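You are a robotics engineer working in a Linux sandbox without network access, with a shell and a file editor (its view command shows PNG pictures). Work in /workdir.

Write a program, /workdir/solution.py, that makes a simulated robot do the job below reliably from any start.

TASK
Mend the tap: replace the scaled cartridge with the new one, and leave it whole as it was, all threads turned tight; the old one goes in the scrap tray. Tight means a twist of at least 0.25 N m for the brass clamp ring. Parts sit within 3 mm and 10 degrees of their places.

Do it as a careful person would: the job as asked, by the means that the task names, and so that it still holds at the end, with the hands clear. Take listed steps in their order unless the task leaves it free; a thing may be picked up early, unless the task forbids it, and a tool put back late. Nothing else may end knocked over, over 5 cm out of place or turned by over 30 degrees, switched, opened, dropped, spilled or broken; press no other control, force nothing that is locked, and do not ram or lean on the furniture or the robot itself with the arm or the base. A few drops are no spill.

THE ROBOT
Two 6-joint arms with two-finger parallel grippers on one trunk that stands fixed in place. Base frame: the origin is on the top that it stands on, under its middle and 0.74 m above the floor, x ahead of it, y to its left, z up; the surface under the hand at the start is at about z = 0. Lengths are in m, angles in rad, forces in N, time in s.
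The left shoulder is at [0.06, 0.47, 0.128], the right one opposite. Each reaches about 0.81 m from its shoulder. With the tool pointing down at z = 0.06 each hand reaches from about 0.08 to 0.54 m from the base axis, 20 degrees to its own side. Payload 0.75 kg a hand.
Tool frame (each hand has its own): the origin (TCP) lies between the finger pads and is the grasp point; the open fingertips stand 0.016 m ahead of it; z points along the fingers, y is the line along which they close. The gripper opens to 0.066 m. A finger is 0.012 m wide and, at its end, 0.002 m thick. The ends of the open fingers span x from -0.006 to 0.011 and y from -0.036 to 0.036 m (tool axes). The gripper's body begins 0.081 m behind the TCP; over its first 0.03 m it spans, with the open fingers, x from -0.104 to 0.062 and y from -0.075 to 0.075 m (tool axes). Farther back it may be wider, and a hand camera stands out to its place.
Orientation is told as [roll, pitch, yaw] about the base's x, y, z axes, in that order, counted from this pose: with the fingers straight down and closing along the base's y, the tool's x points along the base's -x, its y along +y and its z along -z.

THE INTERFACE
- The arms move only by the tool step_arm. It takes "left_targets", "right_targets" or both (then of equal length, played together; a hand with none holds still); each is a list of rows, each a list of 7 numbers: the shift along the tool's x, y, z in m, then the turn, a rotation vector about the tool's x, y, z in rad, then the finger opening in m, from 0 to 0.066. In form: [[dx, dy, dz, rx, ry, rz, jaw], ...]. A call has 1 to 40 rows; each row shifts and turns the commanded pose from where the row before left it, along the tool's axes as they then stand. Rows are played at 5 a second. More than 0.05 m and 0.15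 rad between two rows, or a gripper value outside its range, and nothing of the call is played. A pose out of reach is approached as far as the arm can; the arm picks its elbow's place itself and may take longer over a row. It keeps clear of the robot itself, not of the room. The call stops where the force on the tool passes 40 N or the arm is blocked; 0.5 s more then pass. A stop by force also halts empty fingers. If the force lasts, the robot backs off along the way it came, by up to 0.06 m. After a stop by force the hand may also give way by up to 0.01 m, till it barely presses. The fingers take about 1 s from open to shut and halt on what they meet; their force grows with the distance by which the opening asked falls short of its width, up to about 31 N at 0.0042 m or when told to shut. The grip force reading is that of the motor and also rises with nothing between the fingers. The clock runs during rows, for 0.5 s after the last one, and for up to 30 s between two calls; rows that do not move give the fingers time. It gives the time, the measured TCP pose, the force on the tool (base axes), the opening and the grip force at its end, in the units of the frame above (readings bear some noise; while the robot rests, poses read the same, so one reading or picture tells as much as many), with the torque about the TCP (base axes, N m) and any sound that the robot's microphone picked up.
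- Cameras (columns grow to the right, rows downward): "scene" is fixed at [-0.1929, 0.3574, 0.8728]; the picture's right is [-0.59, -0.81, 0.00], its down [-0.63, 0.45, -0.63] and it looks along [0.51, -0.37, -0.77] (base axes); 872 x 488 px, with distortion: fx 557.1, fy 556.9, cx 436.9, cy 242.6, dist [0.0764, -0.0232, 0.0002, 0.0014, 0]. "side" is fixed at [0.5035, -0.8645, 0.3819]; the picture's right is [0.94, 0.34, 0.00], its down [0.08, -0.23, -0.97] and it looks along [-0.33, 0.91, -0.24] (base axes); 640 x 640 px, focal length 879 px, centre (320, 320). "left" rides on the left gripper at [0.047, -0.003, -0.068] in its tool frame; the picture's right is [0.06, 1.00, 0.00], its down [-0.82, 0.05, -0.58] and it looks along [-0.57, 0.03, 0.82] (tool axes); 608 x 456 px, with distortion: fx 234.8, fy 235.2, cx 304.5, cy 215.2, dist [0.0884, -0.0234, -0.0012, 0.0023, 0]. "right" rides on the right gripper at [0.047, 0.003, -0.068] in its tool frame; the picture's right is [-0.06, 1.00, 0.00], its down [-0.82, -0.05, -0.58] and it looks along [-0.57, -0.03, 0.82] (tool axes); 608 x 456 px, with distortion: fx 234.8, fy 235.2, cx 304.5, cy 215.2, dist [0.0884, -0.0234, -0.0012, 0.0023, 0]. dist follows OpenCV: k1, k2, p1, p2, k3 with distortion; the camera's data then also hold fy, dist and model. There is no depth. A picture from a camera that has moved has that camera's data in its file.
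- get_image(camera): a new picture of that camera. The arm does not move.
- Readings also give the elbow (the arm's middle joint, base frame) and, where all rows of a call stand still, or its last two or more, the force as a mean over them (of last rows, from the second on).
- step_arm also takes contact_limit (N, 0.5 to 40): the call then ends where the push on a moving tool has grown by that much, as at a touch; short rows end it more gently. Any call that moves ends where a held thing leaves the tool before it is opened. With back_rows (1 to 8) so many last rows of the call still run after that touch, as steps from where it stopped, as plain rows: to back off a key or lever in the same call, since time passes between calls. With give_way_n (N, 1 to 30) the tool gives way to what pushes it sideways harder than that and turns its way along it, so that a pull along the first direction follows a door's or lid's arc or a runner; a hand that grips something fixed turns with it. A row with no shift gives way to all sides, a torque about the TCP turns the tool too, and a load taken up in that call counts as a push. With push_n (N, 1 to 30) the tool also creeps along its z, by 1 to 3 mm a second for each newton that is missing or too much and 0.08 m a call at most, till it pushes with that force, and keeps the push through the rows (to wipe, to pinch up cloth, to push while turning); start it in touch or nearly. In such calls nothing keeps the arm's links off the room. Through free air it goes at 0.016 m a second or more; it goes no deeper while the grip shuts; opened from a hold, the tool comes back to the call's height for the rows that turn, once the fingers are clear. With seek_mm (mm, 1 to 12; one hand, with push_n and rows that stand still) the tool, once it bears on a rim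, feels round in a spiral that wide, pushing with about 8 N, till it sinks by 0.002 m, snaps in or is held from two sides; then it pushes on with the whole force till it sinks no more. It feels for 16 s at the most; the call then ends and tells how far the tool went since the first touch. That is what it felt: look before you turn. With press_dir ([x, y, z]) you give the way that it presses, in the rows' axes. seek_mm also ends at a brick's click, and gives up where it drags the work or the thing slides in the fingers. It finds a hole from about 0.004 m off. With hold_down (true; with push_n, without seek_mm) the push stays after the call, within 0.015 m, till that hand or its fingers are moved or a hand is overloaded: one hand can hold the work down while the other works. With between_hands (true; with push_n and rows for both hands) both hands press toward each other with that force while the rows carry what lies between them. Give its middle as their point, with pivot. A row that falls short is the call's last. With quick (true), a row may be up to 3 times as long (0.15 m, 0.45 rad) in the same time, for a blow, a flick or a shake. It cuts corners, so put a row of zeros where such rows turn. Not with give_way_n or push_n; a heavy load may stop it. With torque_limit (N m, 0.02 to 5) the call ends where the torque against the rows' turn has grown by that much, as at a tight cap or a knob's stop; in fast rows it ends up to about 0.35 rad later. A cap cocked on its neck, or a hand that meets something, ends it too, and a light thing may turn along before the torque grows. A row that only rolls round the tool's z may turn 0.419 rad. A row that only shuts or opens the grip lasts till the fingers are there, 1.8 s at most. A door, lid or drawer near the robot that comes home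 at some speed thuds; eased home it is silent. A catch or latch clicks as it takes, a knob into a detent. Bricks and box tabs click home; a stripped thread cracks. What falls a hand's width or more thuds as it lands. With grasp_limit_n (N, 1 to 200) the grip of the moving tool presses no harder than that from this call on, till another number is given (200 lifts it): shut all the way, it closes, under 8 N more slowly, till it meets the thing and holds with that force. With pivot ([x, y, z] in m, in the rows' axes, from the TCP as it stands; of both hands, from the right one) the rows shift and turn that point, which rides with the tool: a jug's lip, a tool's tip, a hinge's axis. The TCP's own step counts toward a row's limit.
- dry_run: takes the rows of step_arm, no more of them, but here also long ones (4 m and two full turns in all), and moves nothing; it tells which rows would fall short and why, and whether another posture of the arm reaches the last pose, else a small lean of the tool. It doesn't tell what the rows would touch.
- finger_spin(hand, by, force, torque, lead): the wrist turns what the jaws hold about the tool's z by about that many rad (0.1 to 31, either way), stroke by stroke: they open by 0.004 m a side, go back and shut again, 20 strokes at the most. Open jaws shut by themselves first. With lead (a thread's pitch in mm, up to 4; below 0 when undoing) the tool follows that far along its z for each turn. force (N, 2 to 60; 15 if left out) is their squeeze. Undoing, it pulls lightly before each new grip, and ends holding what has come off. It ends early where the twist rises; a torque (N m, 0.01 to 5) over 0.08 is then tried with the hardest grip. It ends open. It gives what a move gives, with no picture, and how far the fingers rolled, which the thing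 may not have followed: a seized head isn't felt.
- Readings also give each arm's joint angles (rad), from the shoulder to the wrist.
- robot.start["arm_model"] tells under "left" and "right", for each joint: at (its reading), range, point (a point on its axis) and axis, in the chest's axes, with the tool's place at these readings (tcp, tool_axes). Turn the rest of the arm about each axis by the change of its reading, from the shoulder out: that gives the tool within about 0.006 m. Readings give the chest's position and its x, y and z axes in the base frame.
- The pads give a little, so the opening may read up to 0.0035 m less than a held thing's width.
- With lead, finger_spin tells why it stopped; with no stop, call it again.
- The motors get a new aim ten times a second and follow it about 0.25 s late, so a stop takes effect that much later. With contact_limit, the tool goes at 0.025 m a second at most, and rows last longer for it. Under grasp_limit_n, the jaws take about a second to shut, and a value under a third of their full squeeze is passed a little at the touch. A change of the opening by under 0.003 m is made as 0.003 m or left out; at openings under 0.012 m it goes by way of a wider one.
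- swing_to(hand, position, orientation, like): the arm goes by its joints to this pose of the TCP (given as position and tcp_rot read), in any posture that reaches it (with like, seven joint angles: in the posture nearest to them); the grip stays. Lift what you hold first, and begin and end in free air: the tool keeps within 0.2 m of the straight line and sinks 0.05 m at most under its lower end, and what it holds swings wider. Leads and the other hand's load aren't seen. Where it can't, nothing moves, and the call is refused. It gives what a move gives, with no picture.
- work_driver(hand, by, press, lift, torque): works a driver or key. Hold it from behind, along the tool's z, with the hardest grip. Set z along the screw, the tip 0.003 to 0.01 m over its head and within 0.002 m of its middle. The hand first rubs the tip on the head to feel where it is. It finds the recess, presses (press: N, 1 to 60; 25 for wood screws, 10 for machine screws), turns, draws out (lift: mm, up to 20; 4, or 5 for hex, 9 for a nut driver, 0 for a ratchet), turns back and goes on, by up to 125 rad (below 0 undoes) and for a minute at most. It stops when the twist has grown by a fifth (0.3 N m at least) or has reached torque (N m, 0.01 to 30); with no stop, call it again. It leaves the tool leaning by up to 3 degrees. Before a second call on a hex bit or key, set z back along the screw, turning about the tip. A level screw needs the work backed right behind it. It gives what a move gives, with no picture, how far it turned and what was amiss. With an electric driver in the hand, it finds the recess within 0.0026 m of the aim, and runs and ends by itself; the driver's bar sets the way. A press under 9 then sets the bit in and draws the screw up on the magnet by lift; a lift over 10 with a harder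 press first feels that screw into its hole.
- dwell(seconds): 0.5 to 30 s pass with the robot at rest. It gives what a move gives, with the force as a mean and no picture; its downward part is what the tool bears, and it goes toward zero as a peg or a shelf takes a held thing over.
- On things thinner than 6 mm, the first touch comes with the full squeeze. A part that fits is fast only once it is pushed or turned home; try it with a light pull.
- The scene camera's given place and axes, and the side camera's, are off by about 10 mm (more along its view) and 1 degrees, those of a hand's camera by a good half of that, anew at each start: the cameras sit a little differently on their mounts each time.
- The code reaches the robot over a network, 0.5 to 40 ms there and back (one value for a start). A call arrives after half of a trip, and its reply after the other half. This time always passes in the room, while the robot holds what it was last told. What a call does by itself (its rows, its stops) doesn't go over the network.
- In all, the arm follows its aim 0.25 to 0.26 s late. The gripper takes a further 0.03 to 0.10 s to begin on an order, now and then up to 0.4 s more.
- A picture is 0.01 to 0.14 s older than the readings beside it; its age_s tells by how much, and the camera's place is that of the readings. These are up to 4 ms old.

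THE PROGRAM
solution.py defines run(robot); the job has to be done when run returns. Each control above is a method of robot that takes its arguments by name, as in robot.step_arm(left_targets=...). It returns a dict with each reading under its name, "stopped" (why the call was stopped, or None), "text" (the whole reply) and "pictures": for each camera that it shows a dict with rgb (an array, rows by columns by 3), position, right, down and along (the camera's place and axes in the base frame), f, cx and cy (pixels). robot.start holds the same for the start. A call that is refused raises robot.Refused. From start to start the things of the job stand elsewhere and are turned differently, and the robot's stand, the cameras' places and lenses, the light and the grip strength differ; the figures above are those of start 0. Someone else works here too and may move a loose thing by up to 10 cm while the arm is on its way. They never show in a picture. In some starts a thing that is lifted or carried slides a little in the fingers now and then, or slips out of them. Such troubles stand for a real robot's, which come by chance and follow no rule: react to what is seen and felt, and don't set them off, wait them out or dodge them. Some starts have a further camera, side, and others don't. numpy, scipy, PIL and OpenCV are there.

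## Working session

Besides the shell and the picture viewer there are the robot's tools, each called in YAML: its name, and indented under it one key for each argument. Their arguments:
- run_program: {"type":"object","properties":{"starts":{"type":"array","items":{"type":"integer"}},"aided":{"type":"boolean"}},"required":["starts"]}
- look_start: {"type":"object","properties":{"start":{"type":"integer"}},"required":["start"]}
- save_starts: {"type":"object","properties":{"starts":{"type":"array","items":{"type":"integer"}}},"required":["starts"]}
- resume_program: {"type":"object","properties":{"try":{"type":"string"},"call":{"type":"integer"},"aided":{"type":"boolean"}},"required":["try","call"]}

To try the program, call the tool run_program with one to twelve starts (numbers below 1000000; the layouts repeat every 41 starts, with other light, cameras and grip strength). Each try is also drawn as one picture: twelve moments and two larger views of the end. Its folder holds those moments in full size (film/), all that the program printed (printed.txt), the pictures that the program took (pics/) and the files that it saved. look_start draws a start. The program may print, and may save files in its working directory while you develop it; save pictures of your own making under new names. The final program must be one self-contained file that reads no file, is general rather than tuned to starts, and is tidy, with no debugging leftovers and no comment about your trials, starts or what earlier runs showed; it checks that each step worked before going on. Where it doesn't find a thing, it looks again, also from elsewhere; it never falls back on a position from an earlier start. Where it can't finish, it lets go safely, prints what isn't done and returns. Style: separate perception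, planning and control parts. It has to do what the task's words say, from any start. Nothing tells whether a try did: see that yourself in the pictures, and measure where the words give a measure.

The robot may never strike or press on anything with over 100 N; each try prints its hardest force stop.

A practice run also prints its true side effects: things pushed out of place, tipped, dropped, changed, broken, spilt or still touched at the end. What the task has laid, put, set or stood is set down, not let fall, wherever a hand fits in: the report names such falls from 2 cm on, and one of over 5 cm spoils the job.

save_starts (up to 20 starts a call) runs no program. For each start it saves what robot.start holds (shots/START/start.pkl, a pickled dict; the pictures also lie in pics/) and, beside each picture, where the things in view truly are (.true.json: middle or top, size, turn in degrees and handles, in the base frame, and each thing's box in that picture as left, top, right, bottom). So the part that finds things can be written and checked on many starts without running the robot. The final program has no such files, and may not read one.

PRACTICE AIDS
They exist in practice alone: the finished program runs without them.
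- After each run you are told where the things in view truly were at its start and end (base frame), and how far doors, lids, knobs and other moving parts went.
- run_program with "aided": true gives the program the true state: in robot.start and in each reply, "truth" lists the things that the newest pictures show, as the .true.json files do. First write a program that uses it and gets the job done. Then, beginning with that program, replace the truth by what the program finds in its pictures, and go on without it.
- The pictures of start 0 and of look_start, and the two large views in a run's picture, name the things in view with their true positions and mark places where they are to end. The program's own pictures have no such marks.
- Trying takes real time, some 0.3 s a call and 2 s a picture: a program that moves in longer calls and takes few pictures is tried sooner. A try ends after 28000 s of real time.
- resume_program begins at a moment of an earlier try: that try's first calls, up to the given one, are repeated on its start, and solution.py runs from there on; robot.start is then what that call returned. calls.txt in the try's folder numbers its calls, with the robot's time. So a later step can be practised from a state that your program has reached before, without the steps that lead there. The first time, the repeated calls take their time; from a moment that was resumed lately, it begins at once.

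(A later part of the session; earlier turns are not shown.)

```bash
cd /workdir && sed -n 1,350p src/5_*.py
```

```text
# ---------------------------------------------------------------------------------------------
# Control
# ---------------------------------------------------------------------------------------------

Shot = namedtuple('Shot', 'data reading opening')


class Arm:
    """One arm with its gripper and camera, steered by its true joint angles.

    A joint's true angle is its reading plus an offset. The command has to lead the reading by a
    bias, which bears the weight, and by a trail in the way the joint moves, which overcomes its
    friction. Both are learnt on the go.
    """
    STIFFNESS = np.array([43, 265, 227, 10, 37, 10.4])          # N m per rad
    TRAILS = DEG * np.array([0.13, 1.0, 0.45, 0.12, 0.3, 0.3])

    def __init__(self, robot, side):
        start = robot.start
        self.robot, self.side = robot, side
        self.kinematics = Kinematics(start['arm_model'][side], frame_of_axes(start['chest position'], start['chest axes']))
        self.offsets, self.biases, self.trails = np.zeros(6), np.zeros(6), self.TRAILS
        self.jaw, self.table_colour, self.heard = OPEN, None, ''
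        self.grip = None                          # the grip under way
        self.pinched, self.load = None, None      # the part between the fingers, and the part once it is carried
        self._read(start)
        camera = start['pictures'][side]
        self.mount = inverse(self.read_pose) @ frame_of_axes(
            camera['position'], [camera[key] for key in ('right', 'down', 'along')])
        self._command_anew()

    @property
    def joints(self):
        return self.reading + self.offsets

    @property
    def pose(self):
        return self.kinematics.forward(self.joints)

    @property
    def rolled(self):
        """How far the wrist is rolled from its middle, anticlockwise as seen from behind."""
        return -np.sign(self.kinematics.axes[5] @ self.kinematics.tool[:3, 2]) * self.joints[5]

    @property
    def points(self):
        """Points all over the hand and its load, in the tool frame."""
        return np.vstack([hand_skin(OPEN), *([transform(inverse(self.grip.pose), self.load.skin)] if self.load else [])])

    def shoot(self):
        return Shot(self.robot.get_image(camera=self.side)['pictures'][self.side], self.reading, self.opening)

    def picture(self, shot):
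        tool = self.kinematics.forward(shot.reading + self.offsets)
        picture = Picture(shot.data, tool @ self.mount, self.table_colour)
        picture.blank_fingers(tool, shot.opening)
        return picture

    def look(self):
        return self.picture(self.shoot())

    def _read(self, reply):
        axes = Rotation.from_euler('xyz', reply[self.side + '_tcp_rot']).as_matrix()
        self.read_pose = frame(reply[self.side + '_position'], axes @ HAND_DOWN[:3, :3])
        self.reading = self.kinematics.inverse(self.read_pose)
        self.opening, self.twist = reply[self.side + '_width'], reply[self.side + '_moment'][2]
        self.heard += reply.get('heard') or ''
        if self.load:
            self.load.pose = self.pose @ inverse(self.grip.pose)
        return reply

    def _command_anew(self):
        """Makes the commanded pose known again; rows only tell how it changes."""
        self.command, self.biases = self.read_pose, self.biases * [0, 1, 0, 0, 0, 0]
        angles = Rotation.from_matrix((self.command @ HAND_DOWN)[:3, :3]).as_euler('xyz')
        with suppress(self.robot.Refused):
            self._read(self.robot.swing_to(hand=self.side, position=self.command[:3, 3].tolist(),
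                                           orientation=angles.tolist()))

    def _rows(self, start, poses):
        rows = []
        for pose in poses:
            step = twist_of(inverse(start) @ pose)
            only_rolls = norm(step[[0, 1, 3, 4]]) < 1e-9
            count = int(max(norm(step[:3]) / 0.049, norm(step[3:]) / (0.41 if only_rolls else 0.149))) + 1
            stages = [between(start, pose, k / count) for k in range(count + 1)]
            rows += [[*twist_of(inverse(a) @ b).round(9).tolist(), float(self.jaw)] for a, b in zip(stages, stages[1:])]
            start = pose
        return rows

    def _play(self, poses, **options):
        """Commands these poses, a row each, and tells whether all were played."""
        rows, self.command = self._rows(self.command, poses), poses[-1]
        for first in range(0, len(rows), 40):
            reply = self._read(self.robot.step_arm(**{self.side + '_targets': rows[first:first + 40]}, **options))
            slipped = self.pinched and ('left the tool' in (reply['stopped'] or '') or not self._pinching())
            if slipped or reply['stopped'] or 'out of reach' in reply['text']:
                self._command_anew()
                if slipped:
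                    part, self.pinched, self.load = self.pinched, None, None
                    part.fall()
                    raise Trouble(f'the {part.name} slipped out of the fingers')
                return False
        return True

    def _pinching(self):
        return -5 * MM < self.opening - self.grip.width < 6 * MM

    def _follow(self, path, force=np.zeros(3), slack=0.25 * MM):
        """Follows a path of true joint angles, pressing with a force on what it meets.

        A joint with no more to do than the slack is left to its friction. Gives the way each
        joint was last driven, or None if the arm was stopped.
        """
        least = slack / np.maximum(norm(self.kinematics.levers(path[-1])), 0.08)
        idle = np.all(np.abs(np.array(path) - self.joints) < least, axis=0)
        here, senses, commands = self.joints, np.zeros(6), []
        for joints in path:
            joints = np.where(idle, self.joints, joints)
            moves = np.abs(joints - here) > 0.2 * least
            senses, here = np.where(moves, np.sign(joints - here), senses), np.where(moves, joints, here)
            load = self.kinematics.levers(joints) @ force / self.STIFFNESS
            commands.append(self.kinematics.forward(joints - self.offsets + self.biases + senses * self.trails + load))
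        return senses if self._play(commands + commands[-1:]) else None

    def move(self, pose, speed=0.15, **options):
        """Goes straight to the pose through free air."""
        self.trace(path_between(self.kinematics, self.joints, self.kinematics.inverse(pose), speed), **options)

    def trace(self, path, **options):
        """Follows a path of joint angles through free air, and learns from where it ends."""
        start = self.joints
        senses = self._follow(path, **options)
        if senses is None:
            raise Trouble(f'the {self.side} arm was stopped on its way')
        surprise = self.kinematics.inverse(self.command) - self.reading - self.biases - senses * self.trails
        surprise = np.clip(surprise * np.abs(senses), -DEG, DEG)
        self.biases = self.biases + 0.45 * surprise
        growth = 0.1 * senses * surprise * (np.abs(self.joints - start) > DEG)
        self.trails = np.clip(self.trails + growth, 0.6 * self.TRAILS, 1.5 * self.TRAILS)

    def settle(self, pose, within=0.8 * MM, tries=5):
        """Goes to the pose through free air and corrects till it is there; its height matters less."""
        for _ in range(tries):
            miss = twist_of(inverse(pose) @ self.pose)[3:] * 0.05, (self.pose - pose)[:3, 3] * [1, 1, 0.4]
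            if max(map(norm, miss)) < within:
                return
            self.move(pose, 0.08, slack=0.6 * within)

    def press(self, pose, force=np.zeros(3), speed=0.03):
        """Goes toward the pose and ends up pressing with the force, if something is in the way."""
        self._follow(path_between(self.kinematics, self.joints, self.kinematics.inverse(pose), speed), force)

    def relax(self):
        """Stops pressing and leaves all joints to their friction."""
        self._follow([self.joints])

    def drive(self, goal, most):
        """Goes straight up or down to the goal, pressing ever harder where it sticks, up to a force.

        It ends at a snap. Tells whether it got there.
        """
        sense, force, self.heard = np.sign((goal - self.pose)[2, 3]), 0, ''
        left = abs((goal - self.pose)[2, 3])
        while left > 0.7 * MM and force <= most and 'snap' not in self.heard:
            self.press(raised(goal, -sense * max(left - 4 * MM, -MM)), sense * force * Z)
            before, left = left, sense * (goal - self.pose)[2, 3]
            force += 4 * (before - left < MM)
        return left <= 0.7 * MM or 'snap' in self.heard

    def open_for(self, grip):
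        """Has the fingers open for a grip during the next move."""
        self.grip, self.jaw = grip, grip.opening

    def pinch(self, part):
        """Shuts the fingers on the part."""
        self._set_fingers(0)
        if not self._pinching():
            part.doubt = NEARBY
            raise Trouble(f'the fingers missed the {part.name}')
        self.pinched = part

    def hold(self, part):
        """Takes the part up as the load; the fingers bring it to their middle."""
        self.pinch(part)
        pose = inverse(part.pose) @ self.pose
        aside = transform(inverse(pose) @ self.grip.pose, PINCH[2] * Z)[1]
        self.load, self.grip = part, self.grip._replace(pose=pose @ frame(aside * Y))

    def let_go(self):
        self.pinched = self.load = None
        self._set_fingers(self.grip.opening)

    def _set_fingers(self, opening):
        self.relax()
        self.jaw = opening
        self._play([self.command] * 2)

    def withdraw(self, distance=45 * MM):
        """Lets go and backs off along the fingers."""
        if self.jaw == 0:
            self.let_go()
        self.grip = None
        self.move(backed_off(self.kinematics, self.pose, distance), 0.08)

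    def roll(self, angle, rise=0.0, step=0.4, **options):
        """Rolls the wrist alone, anticlockwise as seen from behind, while it draws back by the rise."""
        count = int(abs(angle) / step) + 1
        return self._play([self.command @ upright(-rise * share * Z, -angle * share)
                           for share in np.arange(1, count + 1) / count], **options)


class Team:
    """The two arms. One keeps out of the way while the other works."""

    def __init__(self, robot, bench):
        self.bench, self.arms = bench, [Arm(robot, 'left'), Arm(robot, 'right')]
        bench.shoulders = [arm.kinematics.shoulder for arm in self.arms]

    def nearest(self, point):
        return min(self.arms, key=lambda arm: norm(point - arm.kinematics.shoulder))

    def other(self, arm):
        return self.arms[arm is self.arms[0]]

    def go(self, arm, pose):
        """Takes the other arm out of the way and this one to the pose."""
        self.rest(self.other(arm))
        self.travel(arm, pose)

    def hover(self, arm, pose, height):
        """Brings the tool to rest straight above the pose."""
        above = leaned_into_reach(arm.kinematics, raised(pose, height))
        self.travel(arm, above)
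        arm.settle(above, 2 * MM)

    def rest(self, arm):
        pose = rest_pose(arm.kinematics)
        if norm((pose - arm.pose)[:3, 3]) > 0.04:
            self.travel(arm, pose)

    def travel(self, arm, pose):
        """Takes the arm to the pose, over whatever stands on the table."""
        def away(goal):
            step = twist_of(inverse(arm.pose) @ goal)
            return norm(step[:3]) + 0.1 * norm(step[3:]) > 3 * MM

        gait = LADEN if arm.load else EMPTY
        first, *way = route(arm.kinematics, Relief(self.bench, arm.load), arm.pose, pose, arm.points, gait)
        if away(first):
            arm.move(first, gait.speed)
        if away(way[-1]):
            arm.trace(list(map(arm.kinematics.inverse, way)))
        if away(pose):
            arm.move(pose, min(gait.speed, 0.08))


class Scout:
    """Takes the cameras round and keeps the beliefs about the bench up to date."""
    WORK_AREA = (GRID[..., 0] > 0.03) & (GRID[..., 0] < 0.52) & (np.abs(GRID[..., 1]) < 0.58)

    def __init__(self, team):
        self.team, self.bench, self.surveys, self.searches = team, team.bench, 0, 0

    def survey(self):
        """Looks over the table, calibrates the arms on the tap and finds the other things."""
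        bench, arms = self.bench, self.team.arms
        shots = self._look_over_table()
        for arm in arms:
            arm.table_colour = find_table_colour([shot.data for shot in shots[arm]])
            mount, score = find_mount([shot.data for shot in shots[arm]], arm.mount, arm.table_colour)
            if score < 0.6:
                raise Trouble(f'the {arm.side} camera does not make out its fingers')
            arm.mount = mount
        fit = best_of(sight_tap(arm.picture(shot)) for arm in arms for shot in shots[arm])
        if fit.score < 0.45:
            raise Trouble('the tap is not to be seen')
        taps = [self._calibrate(arm, levelled(fit.pose, DOTS_ON_TAP), shots[arm]) for arm in arms]
        angles, taps, miss = align([arm.kinematics for arm in arms], taps)
        if miss > 8:
            raise Trouble('the arms see the tap in different places')
        for arm, angle in zip(arms, angles):
            arm.offsets[0] += angle
        bench.put_whole_tap(between(*taps, 0.5))
        pictures = [arm.picture(shot).without(WHOLE_TAP[1:], bench.tap.pose) for arm in arms for shot in shots[arm]]
        for thing in (bench.tray, bench.board, bench.new):
            fit = rummage(pictures, thing, self.WORK_AREA)
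            if fit.score > FOUND:
                thing.pose, thing.doubt = fit.pose, CLOSE
        bench.clear = clear_table(pictures, [thing for thing in bench.things if thing.pose is not None])

    def _look_over_table(self):
        shots = {arm: [] for arm in self.team.arms}
        for arm in self.team.arms:
            arm.jaw = OPEN
            for pose in vantage_points(arm.kinematics, self.surveys % 3):
                self.team.go(arm, pose)
                shots[arm].append(arm.shoot())
        self.surveys += 1
        return shots

    def _calibrate(self, arm, tap, shots):
        """Sets the arm's offsets and gives the tap's pose as it sees it. Adds its shots to the others."""
        views, sightings = list(views_of_tap(arm.kinematics, tap, (self.surveys - 1) % 3)), []
        self.team.go(arm, views[0])
        for index, pose in enumerate(views):
            if index:
                arm.move(pose)
            shots.append(arm.shoot())
            picture = arm.picture(shots[-1])
            fit = sight_tap(picture)
            if fit.score > 0.5:
                sightings.append(sighting(arm.reading, picture, fit))
            if index >= 6 and len(sightings) >= 5:
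                offsets, mount, seen, agreeing = calibrate(arm.kinematics, arm.mount, sightings, tap)
                if agreeing >= (6 if index < 12 else 5):
                    arm.offsets, arm.mount = offsets, mount
                    return seen
        raise Trouble(f'the {arm.side} arm could not be calibrated')

    def check(self, arm, thing):
        """Looks whether a thing is where it is believed to be, and corrects the belief."""
        bench, picture = self.bench, self.look_past_load(arm)
        thing = bench.tap if thing in bench.riders else thing
        fit = refit_in_place([picture], bench, thing, thing.pose)
        if fit.score < FOUND:
            thing.doubt = CLOSE
            raise Trouble(f'the {thing.name} is not where it was')
        bench.move(thing, fit.pose)

    def look_past_load(self, arm):
        """A picture without the load, whose place in the fingers is checked on the way."""
        picture, part = arm.look(), arm.load
        if not part:
            return picture
        part.pose = refit_held(picture, part, arm.pose).pose
        arm.grip = arm.grip._replace(pose=inverse(part.pose) @ arm.pose)
        return picture.without(part.shape, part.pose)

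    def distrust_tap(self):
        """Has the tap looked at again before it is next used."""
        self.bench.tap.doubt = max(self.bench.tap.doubt, CLOSE)

    def find(self, thing):
        """Makes sure of a thing's pose, searching ever wider for it. A part is found after the tap."""
        bench, last, untried = self.bench, thing.pose, True
        bench.riders = [part for part in bench.riders if not part.doubt]
        if thing in bench.parts:
```

```bash
cd /workdir && sed -n 351,700p src/5_*.py; cat src/6_*.py
```

```text
            self.find(bench.tap)
        if thing.doubt == CLOSE:
            self._study(thing)
        for reach, fringe in ((NEARBY, 0), (NEARBY, 25 * MM), (FAR, 0), (ANYWHERE, 25 * MM), (ANYWHERE, 0.2)):
            if 0 < thing.doubt <= reach and self._search(thing, reach, untried & (depth_in(~bench.clear) <= fringe)):
                self._study(thing)
                if thing.doubt:
                    untried = untried & (norm((GRID - thing.centre)[..., :2]) > 12 * MM)
                    bench.move(thing, last)
        if thing.doubt:
            raise Trouble(f'the {thing.name} is not to be found')

    def _look_round(self, point, distance):
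        """Pictures of a point from several sides, by the nearer arm and, if need be, the other one."""
        nearest, pictures = self.team.nearest(point), []
        self.searches += 1
        for arm in (nearest, self.team.other(nearest)):
            arm.jaw = OPEN
            with suppress(NoWay):
                for pose in views_of(arm.kinematics, Relief(self.bench), point, distance, (0, 0.35, -0.35)[self.searches % 3]):
                    with suppress(NoWay):
                        self.team.go(arm, pose)
                        pictures.append(arm.look())
            if len(pictures) > 2:
                break
        return pictures

    def _search(self, thing, reach, region):
        """Looks for a thing from high up, and tells whether something like it shows."""
        if reach == ANYWHERE:
            pictures = [arm.picture(shot) for arm, shots in self._look_over_table().items() for shot in shots]
        else:
            place = thing.centre * [1, 1, 0]
            pictures, region = self._look_round(place, 0.2 + 0.4 * reach), region & (norm(GRID - place) < reach + 0.08)
        fit = locate(pictures, self.bench, thing, region) if pictures else best_of([])
        if fit.score > FOUND:
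            self.bench.move(thing, fit.pose)
        return fit.score > FOUND

    def _study(self, thing):
        """Looks at a thing from close by; that ends the doubt about it or else adds to it."""
        bench = self.bench
        pictures = self._look_round(transform(thing.pose, thing.heart), 0.05 + 0.6 * np.ptp(thing.skin[:, :2], axis=0).max())
        fit = study(pictures, bench, thing) if pictures else best_of([])
        if fit.score < FOUND:
            thing.doubt = max(thing.doubt, NEARBY)
            return
        bench.move(thing, fit.pose)
        thing.doubt = 0
        bench.clear |= widened(footprint(transform(thing.pose, thing.skin)), 25 * MM) > 0
        if thing in bench.parts and bench.is_on_tap(thing):
            bench.put_on_tap(thing)


class Porter:
    """Picks parts up, carries them and sets them down."""

    def __init__(self, scout):
        self.scout, self.team, self.bench = scout, scout.team, scout.bench

    def fetch(self, part, grips, goals, most_lean=60 * DEG):
        """Takes the part in a grip that suits a goal, standing it up first if need be. Gives the arm."""
        for _ in range(3):
            arm = self._take(part, grips, lambda arm, relief: self._delivering(arm, relief, goals(), most_lean))
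            if arm:
                return arm
            self.park(part)
        raise NoWay(f'no grip on the {part.name} suits its goal')

    def park(self, part):
        """Stands the part on the table, by way of the other hand if it has to be turned over."""
        def standing_up(arm, relief):
            return self._delivering(arm, relief, self._parking(arm, relief, part, part.rests[:1]), 50 * DEG)

        def handing_over(arm, _):
            giver, taker = arm.kinematics, self.team.other(arm).kinematics
            return lambda grip, _: 0 if plan_handover(giver, taker, part, grip).grip else np.inf

        arm = self._take(part, all_grips(part), standing_up)
        if not arm:
            giver = self._take(part, all_grips(part), handing_over)
            if not giver:
                part.doubt = NEARBY
                raise NoWay(f'the {part.name} cannot be gripped where it is')
            arm = self._hand_over(giver)
        self.put_aside(arm)

    @staticmethod
    def _delivering(arm, relief, goals, most_lean):
        return lambda grip, bound: plan_delivery(arm.kinematics, relief, grip, goals, most_lean, bound).cost

    def _parking(self, arm, relief, part, rests):
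        tap = self.bench.tap.pose[:3, 3]
        user = self.team.nearest(self.bench.tray.centre if part is self.bench.old and not self.bench.tray.doubt else tap)
        return parking_goals(arm.kinematics, relief, part, rests, tap - 0.18 * outward(user.kinematics, tap))

    def _take(self, part, grips, sequel):
        """Grips the part by the cheaper of the arms' plans and pulls it off the tap. Gives the arm, if any."""
        self.scout.find(part)
        relief = Relief(self.bench, part)
        plans = {arm: plan_pick(arm.kinematics, relief, part, grips, sequel(arm, relief)) for arm in self.team.arms}
        arm = min(plans, key=lambda arm: plans[arm].cost)
        grip = plans[arm].grip
        if grip is None:
            return None
        arm.open_for(grip)
        self.bench.snags.append(part.pose @ grip.pose)
        self.team.go(arm, backed_off(arm.kinematics, part.pose @ grip.pose))
        for _ in range(2):
            self.scout.check(arm, part)
            arm.settle(part.pose @ grip.pose)
        arm.hold(part)
        self.bench.snags.pop()
        if part in self.bench.riders:
            self.pull_off(arm)
        return arm

    def pull_off(self, arm):
        """Pulls the load clear of the tap. If it sticks, it is left as it was."""
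        part, tool, pose = arm.load, arm.pose, arm.load.pose
        self.bench.riders.remove(part)
        if not arm.drive(raised(tool, max(part.entry - self.bench.height_of(part), 0) + 5 * MM), part.pull):
            arm.press(tool)
            arm.withdraw()
            part.pose = pose
            self.bench.riders.append(part)
            raise Trouble(f'the {part.name} does not come off')

    def _hand_over(self, giver):
        """Passes the load to the other hand in mid-air. Gives that arm."""
        part, taker = giver.load, self.team.other(giver)
        _, grip, pose = plan_handover(giver.kinematics, taker.kinematics, part, giver.grip)
        if grip is None:
            raise Trouble(f'the {part.name} cannot be turned over')
        self.team.go(giver, pose @ giver.grip.pose)
        self.scout.look_past_load(giver)
        taker.open_for(grip)
        self.team.travel(taker, part.pose @ grip.pose @ frame(-0.1 * Z))
        for back in (45 * MM, 0, 0):
            fit = refit_offered([taker.look()], part)
            if fit.score < FOUND:
                raise Trouble(f'the {taker.side} camera does not make out the {part.name}')
            part.pose = fit.pose
            taker.settle(part.pose @ grip.pose @ frame(-back * Z), 1.2 * MM)
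        taker.hold(part)
        giver.withdraw(0.1)
        return taker

    def choose_goal(self, arm, goals):
        """The pose of the cheapest goal for the load."""
        goal = plan_delivery(arm.kinematics, Relief(self.bench, arm.load), arm.grip, goals).pose
        if goal is None:
            raise NoWay(f'there is no place to put the {arm.load.name}')
        return goal

    def peek(self, arm, goal, height):
        """Carries the load to where the camera sees the place of its goal."""
        self.team.go(arm, peeking(arm.kinematics, Relief(self.bench, arm.load), goal @ arm.grip.pose, height))

    def put_aside(self, arm):
        part = arm.load
        goal = self.choose_goal(arm, self._parking(arm, Relief(self.bench, part), part, part.rests))
        self.team.go(arm, raised(goal @ arm.grip.pose, 25 * MM))
        self.scout.look_past_load(arm)
        self.set_down(arm, goal)

    def set_down(self, arm, goal):
        part, tool = arm.load, goal @ arm.grip.pose
        self.team.hover(arm, tool, 22 * MM)
        arm.settle(raised(tool, 8 * MM), 1.5 * MM)
        arm.press(raised(tool, -2 * MM))
        arm.let_go()
        part.pose = frame((part.pose - goal)[:3, 3] * [1, 1, 0]) @ goal
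        arm.withdraw()
        self.scout.check(arm, part)


class Fitter:
    """The work on the tap. Each public method can be begun again after trouble."""
    HARDEST = 32                                  # N, for pushing a part home
    SWEEP = 162 * DEG                             # the wrist's roll to either side in a stroke
    RISE = 1.5 * MM * SWEEP / np.pi               # of the clamp ring in a stroke
    THREAD = 5 * MM                               # its rise till it is free

    def __init__(self, porter):
        self.porter, self.scout, self.team, self.bench = porter, porter.scout, porter.team, porter.bench

    def take_off(self, part):
        self.scout.find(part)
        if part is self.bench.ring and part in self.bench.riders:
            self.porter.put_aside(self._unscrew())
        elif part.centre[2] > LOW_TRAVEL:
            self.porter.park(part)

    def scrap(self, part):
        """Sets the part down in the tray."""
        tray = self.bench.tray

        def goals():
            return [Goal(3 * rank, pose) for rank, rest in enumerate(part.rests)
                    for pose in spun_round(tray.pose[:3, 3] * [1, 1, 0] + TRAY_FLOOR * Z, rest)]

        self.scout.find(tray)
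        try:
            arm = self.porter.fetch(part, all_grips(part), goals)
        except NoWay:
            if self.bench.is_in_tray(part):
                return
            raise
        goal, planned = self.porter.choose_goal(arm, goals()), tray.centre
        self.porter.peek(arm, goal, 70 * MM)
        self.scout.check(arm, tray)
        self.porter.set_down(arm, frame((tray.centre - planned) * [1, 1, 0]) @ goal)

    def fit(self, part):
        """Slides the part onto the tap and presses it home; all but the cartridge snap in."""
        (arm, aim), snaps = self._slide_on(part), part is not self.bench.new
        for twist in np.array([0, 4, -4, 8, -8, 12, -12]) * DEG:
            arm.drive(raised(turn(twist * Z, part.centre) @ aim, -3 * MM), self.HARDEST if snaps else part.drag)
            if 'snap' in arm.heard:
                break
            arm.relax()
            if not snaps and self.bench.height_of(part) < 2 * MM:
                break
        else:
            raise Trouble(f'the {part.name} does not go home')
        self._leave_on_tap(arm)

    def fit_ring(self):
        ring = self.bench.ring
        self.scout.find(ring)
        if ring not in self.bench.riders or self.bench.height_of(ring) > ring.well_on:
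            arm, aim = self._slide_on(ring)
            arm.drive(aim, 0)
            self._leave_on_tap(arm)
        self._tighten(self._screw_down())

    def clear_hands(self):
        """Leaves the hands empty and clear, without letting anything fall."""
        for arm in sorted(self.team.arms, key=lambda arm: arm.load is not None):
            if arm.load and self.bench.is_on_tap(arm.load):
                self._leave_on_tap(arm)
            elif arm.load:
                self.porter.put_aside(arm)
            elif arm.grip:
                arm.withdraw()

    def _slide_on(self, part):
        """Brings the part well onto the tap. Gives the arm and the tool's pose with the part home."""
        bench = self.bench
        arm = self.porter.fetch(part, body_grips(part, part.tap_hold), lambda: [Goal(0, bench.seat(part))], 22 * DEG)
        top = max(solid.vertices[:, 2].max() for solid in bench.tap_shape()) - part.seat[2, 3]
        self.porter.peek(arm, bench.seat(part), top + 25 * MM)
        self.scout.check(arm, bench.tap)
        home = bench.seat(part) @ arm.grip.pose
        self.team.hover(arm, home, top + 10 * MM)
        for hop in hops():
            aim = frame(hop) @ home
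            arm.settle(raised(aim, part.entry + 4 * MM))
            if arm.drive(raised(aim, part.well_on), part.drag):
                return arm, aim
        arm.move(raised(home, part.entry + 4 * MM), 0.05)
        raise Trouble(f'the {part.name} does not go on')

    def _leave_on_tap(self, arm):
        part = arm.load
        arm.relax()
        arm.let_go()
        self.bench.put_on_tap(part)
        arm.withdraw()
        self.scout.check(arm, part)

    def _ring_pose(self, arm, roll):
        ring = self.bench.ring
        return hand_pose(arm.kinematics, transform(ring.pose, ring.tap_hold * Z), roll=roll, in_tool=PINCH[2] * Z)

    def _reach_ring(self, roll):
        ring, tap = self.bench.ring, self.bench.tap
        self.scout.find(tap)
        arm = self.team.nearest(tap.centre)
        arm.open_for(Grip(0, inverse(ring.pose) @ self._ring_pose(arm, roll), 2 * ring.radius))
        self.team.go(arm, backed_off(arm.kinematics, self._ring_pose(arm, roll)))
        for _ in range(2):
            self.scout.check(arm, tap)
            arm.settle(self._ring_pose(arm, roll))
        return arm

    def _regrip_ring(self, arm, roll):
        """Opens the fingers, rolls the wrist back and pinches the ring again."""
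        if arm.jaw == 0:
            arm.let_go()
            arm.roll(roll - arm.rolled)
            arm.settle(self._ring_pose(arm, roll), 1.2 * MM)
        arm.pinch(self.bench.ring)

    def _unscrew(self):
        """Undoes the clamp ring and lifts it off. Gives the arm."""
        bench, ring = self.bench, self.bench.ring
        arm = self._reach_ring(-self.SWEEP)
        for _ in range(max(2, int((self.THREAD - bench.height_of(ring)) / self.RISE) + 1)):
            self._regrip_ring(arm, -self.SWEEP)
            arm.roll(2 * self.SWEEP, self.RISE)
            ring.pose = raised(ring.pose, min(self.RISE, self.THREAD - bench.height_of(ring)))
        arm.hold(ring)
        self.porter.pull_off(arm)
        return arm

    def _screw_down(self):
        """Turns the clamp ring till it is snug. Gives the arm."""
        bench, ring = self.bench, self.bench.ring
        arm = self._reach_ring(self.SWEEP)
        for _ in range(8):
            self._regrip_ring(arm, self.SWEEP)
            arm.press(raised(arm.pose, -MM), -3 * Z)
            snug = not arm.roll(-2 * self.SWEEP, -self.RISE, step=0.1, torque_limit=0.25)
            share = (self.SWEEP - arm.rolled) / (2 * self.SWEEP)
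            ring.pose = raised(ring.pose, -min(share * self.RISE, bench.height_of(ring)))
            if snug and bench.height_of(ring) > self.THREAD / 2:
                arm.withdraw()
                self.porter.put_aside(self._unscrew())
                raise Trouble('the clamp ring binds in the thread')
            if snug:
                ring.pose = raised(ring.pose, -bench.height_of(ring))
                return arm
        raise Trouble('the clamp ring does not take the thread')

    def _tighten(self, arm):
        """Turns on till the twist is well above what is asked for, friction in the wrist included."""
        self._regrip_ring(arm, 0)
        peak = 0
        for _ in range(30):
            arm.roll(-1.5 * DEG)
            peak = max(peak, arm.twist)
            if peak > 0.55:
                break
        arm.withdraw()
        if peak < 0.42:
            raise Trouble('the clamp ring does not get tight')


# ---------------------------------------------------------------------------------------------
# The job
# ---------------------------------------------------------------------------------------------

ATTEMPTS = 7


def persist(step, fitter, refusal):
    """Carries out a step, beginning it again after trouble. Tells whether it came off."""
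    for _ in range(ATTEMPTS):
        try:
            fitter.clear_hands()
            step()
            return True
        except (Trouble, refusal) as trouble:
            print(f'Trouble: {trouble}.')
            fitter.scout.distrust_tap()
    return False


def run(robot):
    bench = Bench()
    team = Team(robot, bench)
    scout = Scout(team)
    fitter = Fitter(Porter(scout))
    steps = [('survey the table', scout.survey),
             ('take off the lever', lambda: fitter.take_off(bench.lever)),
             ('take off the dome', lambda: fitter.take_off(bench.dome)),
             ('take off the clamp ring', lambda: fitter.take_off(bench.ring)),
             ('put the scaled cartridge in the scrap tray', lambda: fitter.scrap(bench.old)),
             ('fit the new cartridge', lambda: fitter.fit(bench.new)),
             ('screw the clamp ring tight', fitter.fit_ring),
             ('fit the dome', lambda: fitter.fit(bench.dome)),
             ('fit the lever', lambda: fitter.fit(bench.lever))]
    while steps and persist(steps[0][1], fitter, robot.Refused):
        del steps[0]
    persist(lambda: [team.rest(arm) for arm in team.arms], fitter, robot.Refused)
    print('Not done: ' + '; '.join(name for name, _ in steps) + '.' if steps else 'The tap is mended.')
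```

```bash
cd /workdir && cat src/3_*.py | sed -n 1,330p
```

```text
# ---------------------------------------------------------------------------------------------
# Perception
# ---------------------------------------------------------------------------------------------

FOUND = 0.25                                      # the least score of a true fit

Fit = namedtuple('Fit', 'pose score seen information')   # seen is the share of the outline that shows
Prior = namedtuple('Prior', 'pivot spread')   # standard deviations of a twist in the pivot's frame


def prior(pivot, shifts, turns):
    """A prior with its shifts given in mm and its turns in degrees."""
    return Prior(pivot, np.r_[np.multiply(shifts, MM), np.multiply(turns, DEG)])


def sample(image, pixels):
    """The image's values at an array of pixels that has two or three dimensions."""
    grid = np.float32(pixels).reshape(len(pixels), -1, 2)
    values = cv2.remap(image, grid, None, cv2.INTER_LINEAR, borderMode=cv2.BORDER_REPLICATE)
    return values.reshape(pixels.shape[:-1] + image.shape[2:])


def finger_points(opening, side):
    return (FINGER + opening / 2 * Y) * [1, side, 1]


class Picture:
    """A hand camera's picture, in colours that make the table a neutral 1."""

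    def __init__(self, data, pose, table_colour):
        self.pose = pose
        self.focal = np.array([data['f'], data.get('fy', data['f'])])
        self.centre = np.array([data['cx'], data['cy']])
        self.lens = np.array(data.get('dist', np.zeros(5)), float)
        self.colours = cv2.GaussianBlur(np.float32(data['rgb']) / np.float32(table_colour), (0, 0), 0.6)
        self.free = np.zeros(self.colours.shape[:2], np.uint8)
        self.free[3:-3, 3:-3] = 1

    @property
    def eye(self):
        return self.pose[:3, 3]

    def project(self, points):
        x, y, z = np.moveaxis(transform(inverse(self.pose), points), -1, 0)
        z = np.maximum(z, 0.3 * np.hypot(x, y) + 1e-6)
        x, y = x / z, y / z
        r = np.minimum(x * x + y * y, 3.2)
        k1, k2, p1, p2, k3 = self.lens
        gain = 1 + r * (k1 + r * (k2 + r * k3))
        return self.centre + self.focal * np.stack([x * gain + 2 * p1 * x * y + p2 * (r + 2 * x * x),
                                                    y * gain + 2 * p2 * x * y + p1 * (r + 2 * y * y)], -1)

    def on_level(self, pixels, height):
        """Where the rays through these pixels meet a level plane."""
        matrix = np.array([[self.focal[0], 0, self.centre[0]], [0, self.focal[1], self.centre[1]], [0, 0, 1]])
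        plane = cv2.undistortPointsIter(np.reshape(np.float64(pixels), (-1, 1, 2)), matrix, self.lens,
                                        None, None, (3, 30, 1e-9))[:, 0]
        rays = np.c_[plane, np.ones(len(plane))] @ self.pose[:3, :3].T
        return self.eye + rays * ((height - self.eye[2]) / np.minimum(rays[:, 2], -1e-3))[:, None]

    def shows(self, pixels):
        return sample(self.free, pixels) > 0

    def _blank(self, polygon, margin, filled=True):
        polygon = np.int32(np.round(polygon))
        cv2.polylines(self.free, [polygon], True, 0, 2 * margin + 1)
        if filled:
            cv2.fillPoly(self.free, [polygon], 0)

    def blank_fingers(self, tool, opening):
        for side in (-1, 1):
            back, tip, toe, face = self.project(transform(tool, finger_points(opening, side)))
            base = tip + 0.7 * (back - tip) + (0, -12 if opening < 0.03 else 0)
            self._blank([tip + 9 * (back - tip), tip, toe, toe + 4 * (face - toe),
                         self.centre + (side * 2000, 2000)], 3)
            if opening < 0.05:
                self._blank([base, base + (side * 600, 0), base + (side * 600, 600)], 3)

    def without(self, shape, pose, margin=3):
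        """The same picture with a shape blanked out; of flat solids on the table, only the rims."""
        picture = copy(self)
        picture.free = self.free.copy()
        for solid in shape:
            points = transform(pose, solid.vertices)
            picture._blank(cv2.convexHull(np.float32(self.project(points)))[:, 0], margin, points[:, 2].max() > 15 * MM)
        return picture

    def without_others(self, things, sought):
        picture = self
        for thing in things:
            if thing is not sought and thing.doubt <= CLOSE:
                picture = picture.without(thing.bulk, thing.pose)
        return picture

    def contrast(self, inner, outer, tints):
        """How well the step in colour between two pixels fits an edge with this tint."""
        step = sample(self.colours, inner) - sample(self.colours, outer)
        return np.where(tints.any(-1), dot(step, np.float32(tints)), 0.7 * norm(step))

    def edges_near(self, pixels, normals, tints, reach):
        """The offset of the best edge along each normal, and its contrast."""
        offsets = np.arange(-reach - 0.5, reach + 0.6, 0.5)
        line = pixels[:, None] + normals[:, None] * offsets[:, None]
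        along, half = (normals[:, ::-1] * [1, -1])[:, None], 0.8 * normals[:, None]
        strength = np.mean([self.contrast(line + k * along - half, line + k * along + half, tints[:, None])
                            for k in (-1, 0, 1)], 0)
        before, here, after = strength[:, :-2], strength[:, 1:-1], strength[:, 2:]
        peaks = np.where((here >= before) & (here > after), here, 0)
        best = np.arange(len(pixels)), np.argmax(np.sqrt(peaks.clip(0)) * (1 - 0.6 * (offsets[1:-1] / reach)**2), 1)
        shift = 0.25 * (before - after) / np.minimum(before - 2 * here + after, -1e-9)
        return offsets[1:-1][best[1]] + shift[best].clip(-0.5, 0.5), peaks[best]


class Matcher:
    """Fits a shape to pictures, starting from a guess of its pose."""

    def __init__(self, pictures, shape, guess, belief, tracer=outline_of):
        self.pictures, self.shape, self.guess, self.belief, self.tracer = pictures, shape, guess, belief, tracer
        self.in_pivot = inverse(belief.pivot) @ guess

    def pose(self, twist):
        return self.belief.pivot @ motion(twist) @ self.in_pivot

    def outlines(self, twist):
        """For each picture, the outline in the pivot's frame."""
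        for picture in self.pictures:
            outline = self.tracer(self.shape, transform(inverse(self.pose(twist)), picture.eye))
            if len(outline.points):
                yield picture, outline._replace(points=transform(self.in_pivot, outline.points),
                                                normals=outline.normals @ self.in_pivot[:3, :3].T)

    def pixels(self, picture, points, twist):
        return picture.project(transform(self.belief.pivot @ motion(twist), points))

    def doubt(self, twists):
        return 0.004 * np.sum((twists / self.belief.spread)**2, -1)

    def scores(self, around, steps, band):
        """How well each step from a twist fits, judged across a band along the edges."""
        total, count, expected = 0, 0, 0
        for picture, outline in self.outlines(around):
            every = slice(None, None, max(1, len(outline.points) // 60))
            across = outline.normals * np.minimum(band, outline.depths)[:, None]
            points = np.array([outline.points - across, outline.points + across])[:, every]
            pixels, slopes = jacobian(lambda step: self.pixels(picture, points, around + step), 6)
            inner, outer = [(np.float32(steps) @ np.float32(slope.reshape(-1, 6).T)).reshape(len(steps), -1, 2)
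                            + np.float32(start) for start, slope in zip(pixels, slopes)]
            shown = picture.shows(inner) & picture.shows(outer)
            total += np.sum(shown * np.tanh(4 * picture.contrast(inner, outer, outline.tints[every])), 1)
            count += shown.sum(1)
            expected += points.shape[1]
        return total / (count + 0.25 * expected + 1) - self.doubt(around + steps)

    def promise(self):
        """A quick, rough score."""
        steps = np.random.default_rng(0).normal(size=(200, 6)) * self.belief.spread
        return self.scores(np.zeros(6), steps, 5 * MM).max()

    def search(self, widest, keep):
        """Promising twists, found by sampling ever closer round the best so far."""
        random = np.random.default_rng(0)
        points = np.vstack([outline.points for _, outline in self.outlines(np.zeros(6))])
        effect = np.r_[1, 1, 1, [np.sqrt(np.mean(norm(np.cross(axis, points))**2)) for axis in np.eye(3)]]
        finest = 1.2 * min(norm(p.eye - self.guess[:3, 3]) / p.focal[0] for p in self.pictures)
        spread, twists = self.belief.spread, np.zeros((1, 6))
        band = np.clip(0.6 * np.max(spread * effect), finest, widest)
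        while True:
            count = int(np.clip(6 * np.prod(1 + 1.5 * spread * effect / band), 100, 12000 // len(twists)))
            steps = np.r_[np.zeros((1, 6)), random.normal(size=(count, 6))] * spread
            scores = np.concatenate([self.scores(around, steps, band) for around in twists])
            tried = (twists[:, None] + steps).reshape(-1, 6)[np.argsort(-scores)[:300]]
            twists = tried[:0]
            while len(tried) and len(twists) < keep:
                twists = np.r_[twists, tried[:1]]
                tried = tried[norm((tried - tried[0]) * effect) > band]
            if band <= finest:
                return twists
            spread = np.minimum(self.belief.spread, 0.7 * band / effect)
            band = max(band / 2, finest)

    def refine(self, twist):
        """Pulls the outline onto the nearest edges."""
        stiffness = np.diag(self.belief.spread**-2.0)
        for reach in (4, 3, 2, 2):
            matches, count = [], 0
            for picture, outline in self.outlines(twist):
                count += len(outline.points)
                pixels = self.pixels(picture, outline.points, twist)
                normals = unit(self.pixels(picture, outline.points + 0.1 * MM * outline.normals, twist) - pixels)
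                shown = picture.shows(pixels)
                if shown.any():
                    points, pixels, normals = outline.points[shown], pixels[shown], normals[shown]
                    offsets, strength = picture.edges_near(pixels, normals, outline.tints[shown], reach)
                    matches.append((picture, points, pixels + offsets[:, None] * normals, normals, strength))
            if not matches:
                return Fit(self.guess, 0.0, 0, 0 * stiffness)
            trust = np.tanh(np.concatenate([match[4] for match in matches]) / 0.12)
            for scale in (0.6 * reach, 0.4 * reach, 0.3 * reach):
                misses, slopes = jacobian(lambda step: np.concatenate([
                    np.sum((self.pixels(picture, points, twist + step) - targets) * normals, 1)
                    for picture, points, targets, normals, _ in matches]), 6)
                weights = trust / (1 + (misses / scale)**2)**2
                information = slopes.T @ (slopes * weights[:, None])
                twist = twist - np.linalg.solve(information + stiffness,
                                                slopes.T @ (weights * misses) + stiffness @ twist)
        score = np.sum(trust * np.exp(-(misses / 0.9)**2)) / (len(trust) + 5)
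        return Fit(self.pose(twist), score - self.doubt(twist), len(trust) / count, information)

    def fit(self, widest=6 * MM, keep=4):
        """The best fit; its score runs from about 0 to 1."""
        return best_of(map(self.refine, self.search(widest, keep)))


def best_of(fits):
    return max(fits, key=lambda fit: fit.score, default=Fit(np.eye(4), 0.0, 0, np.zeros((6, 6))))


def refit(pictures, shape, pose, pivot, shifts, turns, widest=4 * MM):
    """The best fit near a pose; the leeway is in mm and degrees, in the pivot's frame."""
    return Matcher(pictures, shape, pose, prior(pivot, shifts, turns)).fit(widest, keep=3)


def finger_outline(opening, eye):
    points, normals = [], []
    for side in (-1, 1):
        corners = finger_points(opening, side)
        for start, end, shares in ((1, 0, np.linspace(0.08, 1, 22)), (1, 2, np.linspace(0.25, 0.75, 6)),
                                   (2, 3, np.linspace(0.05, 1, 26))):
            step = corners[end] - corners[start]
            points.append(corners[start] + np.outer(shares, step))
            normal = unit(np.cross(step, points[-1] - eye))
            normals.append(normal * np.sign(normal @ (corners[start] - corners.mean(0)))[:, None])
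    count = sum(map(len, points))
    return Outline(np.vstack(points), np.vstack(normals), np.tile(DARK, (count, 1)), np.full(count, 5 * MM))


def find_mount(shots, nominal, table_colour):
    """The camera's true pose in the tool frame, from the open fingers' silhouette."""
    backlit = dict(shots[0], rgb=np.percentile([shot['rgb'] for shot in shots], 70, axis=0))
    fit = Matcher([Picture(backlit, nominal, table_colour)], OPEN, np.eye(4),
                  prior(nominal, (6, 6, 6), (0.5, 0.5, 0.5)), finger_outline).fit(3 * MM, keep=6)
    return inverse(fit.pose) @ nominal, fit.score


def find_table_colour(shots):
    """The commonest light, greyish colour in the part of the pictures beyond the fingertips."""
    pixels = np.float32([shot['rgb'][:len(shot['rgb']) // 3:3, ::3] for shot in shots]).reshape(-1, 3)
    pixels = pixels[(pixels.min(1) > 60) & (pixels.max(1) < 252)]
    hues = np.log(pixels[:, [0, 2]] / pixels[:, [1]])
    centre = np.median(hues, 0)
    for reach in (0.15, 0.1, 0.06, 0.04):
        alike = norm(hues - centre) < reach
        centre = np.median(hues[alike], 0) if alike.any() else centre
    return np.median(pixels[alike] if alike.any() else pixels, 0)


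def spots(picture, tint, count=25):
    """The pixels and strengths of small spots of a colour."""
    channel = picture.colours @ np.float32(tint)
    blobs = np.max([cv2.GaussianBlur(channel, (0, 0), size) - cv2.GaussianBlur(channel, (0, 0), 2.2 * size)
                    for size in (1.4, 2.8)], 0)
    rows, columns = np.nonzero((blobs == cv2.dilate(blobs, np.ones((7, 7)))) & (blobs > 0.012) & (picture.free > 0))
    best = np.argsort(-blobs[rows, columns])[:count]
    return np.c_[columns, rows][best], blobs[rows, columns][best]


def dot_pairs(picture, height, count=3):
    """Level poses at which the lever's red and blue dot may lie, the likeliest first."""
    (reds, red_strength), (blues, blue_strength) = spots(picture, RED), spots(picture, BLUE)
    if not len(reds) or not len(blues):
        return []
    reds, blues = picture.on_level(reds, height)[:, None], picture.on_level(blues, height)[None]
    merit = np.minimum.outer(red_strength, blue_strength) * np.exp(-((norm(reds - blues) - DOT_SPACING) / (4 * MM))**2)
    best = np.unravel_index(np.argsort(-merit, axis=None)[:count], merit.shape)
    return [upright(middle, np.arctan2(span[1], span[0]))
            for middle, span, value in zip((reds + blues)[best] / 2, (blues - reds)[best], merit[best]) if value > 0.008]


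def sight_tap(picture):
    """The whole tap in a picture whose pose may be off by some degrees."""
    return best_of(Matcher([picture], WHOLE_TAP, dots @ frame(-DOTS_ON_TAP), prior(dots, (4, 4, 6), (3, 3, 6))).fit(8 * MM)
                   for dots in dot_pairs(picture, DOTS_ON_TAP[2]))


Sighting = namedtuple('Sighting', 'joints tap_in_camera weight')


def sighting(joints, picture, fit):
    """A fit of the whole tap as a measurement of the pose of its dots in the camera's frame."""
    dots = inverse(picture.pose) @ fit.pose @ frame(DOTS_ON_TAP)
    scatter = np.linalg.inv(3 * fit.information + np.eye(6)) + np.diag(np.repeat([0.3 * MM, 0.08 * DEG], 3)**2)
    return Sighting(joints, dots, np.linalg.cholesky(np.linalg.inv(scatter)).T)


def calibrate(kinematics, mount, sightings, tap):
    """The joints' offsets, the camera's mount and the tap's pose that explain the sightings."""
    spread = np.r_[np.multiply((1.5, 0.4, 0.4, 3, 3, 3, 0.4, 0.4, 0.3), DEG), 0.4 * MM, 0.4 * MM, 0.4 * MM, 1, 1, 1]

    def unpack(state):
        return (state[:6], frame(state[9:12]) @ turn(state[6:9], FINGER[1, 2] * Z) @ mount,
                tap @ upright((*state[12:14], 0), state[14]))

    def misses(state):
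        offsets, camera, stand = unpack(state)
        dots = stand @ frame(DOTS_ON_TAP)
        return np.concatenate([
            seen.weight @ twist_of(inverse(kinematics.forward(seen.joints + offsets) @ camera @ seen.tap_in_camera) @ dots)
            for seen in sightings])

    state = np.zeros(len(spread))
    for scale in (1e4, 300, 100, 30, 10, 6, 6):
        miss, slopes = jacobian(lambda step: misses(state + step), len(state))
        errors = np.sum(miss.reshape(-1, 6)**2, 1)
        weights = np.repeat(1 / (1 + errors / scale), 6)
        state -= np.linalg.solve(slopes.T @ (slopes * weights[:, None]) + np.diag(spread**-2),
                                 slopes.T @ (weights * miss) + state / spread**2)
    return (*unpack(state), np.sum(errors < 25))


def align(kinematics, taps):
    """The waists' offsets at which both arms see the tap in one place, and how far it stays apart."""
    def turned_taps(angles):
        return [turn(arm.axes[0] * angle, arm.points[0]) @ tap for arm, angle, tap in zip(kinematics, angles, taps)]

    def misses(angles):
        first, second = turned_taps(angles)
        return np.r_[twist_of(inverse(first) @ second)[[0, 1, 5]] / (MM, MM, 0.4 * DEG), angles / (1.5 * DEG)]
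```

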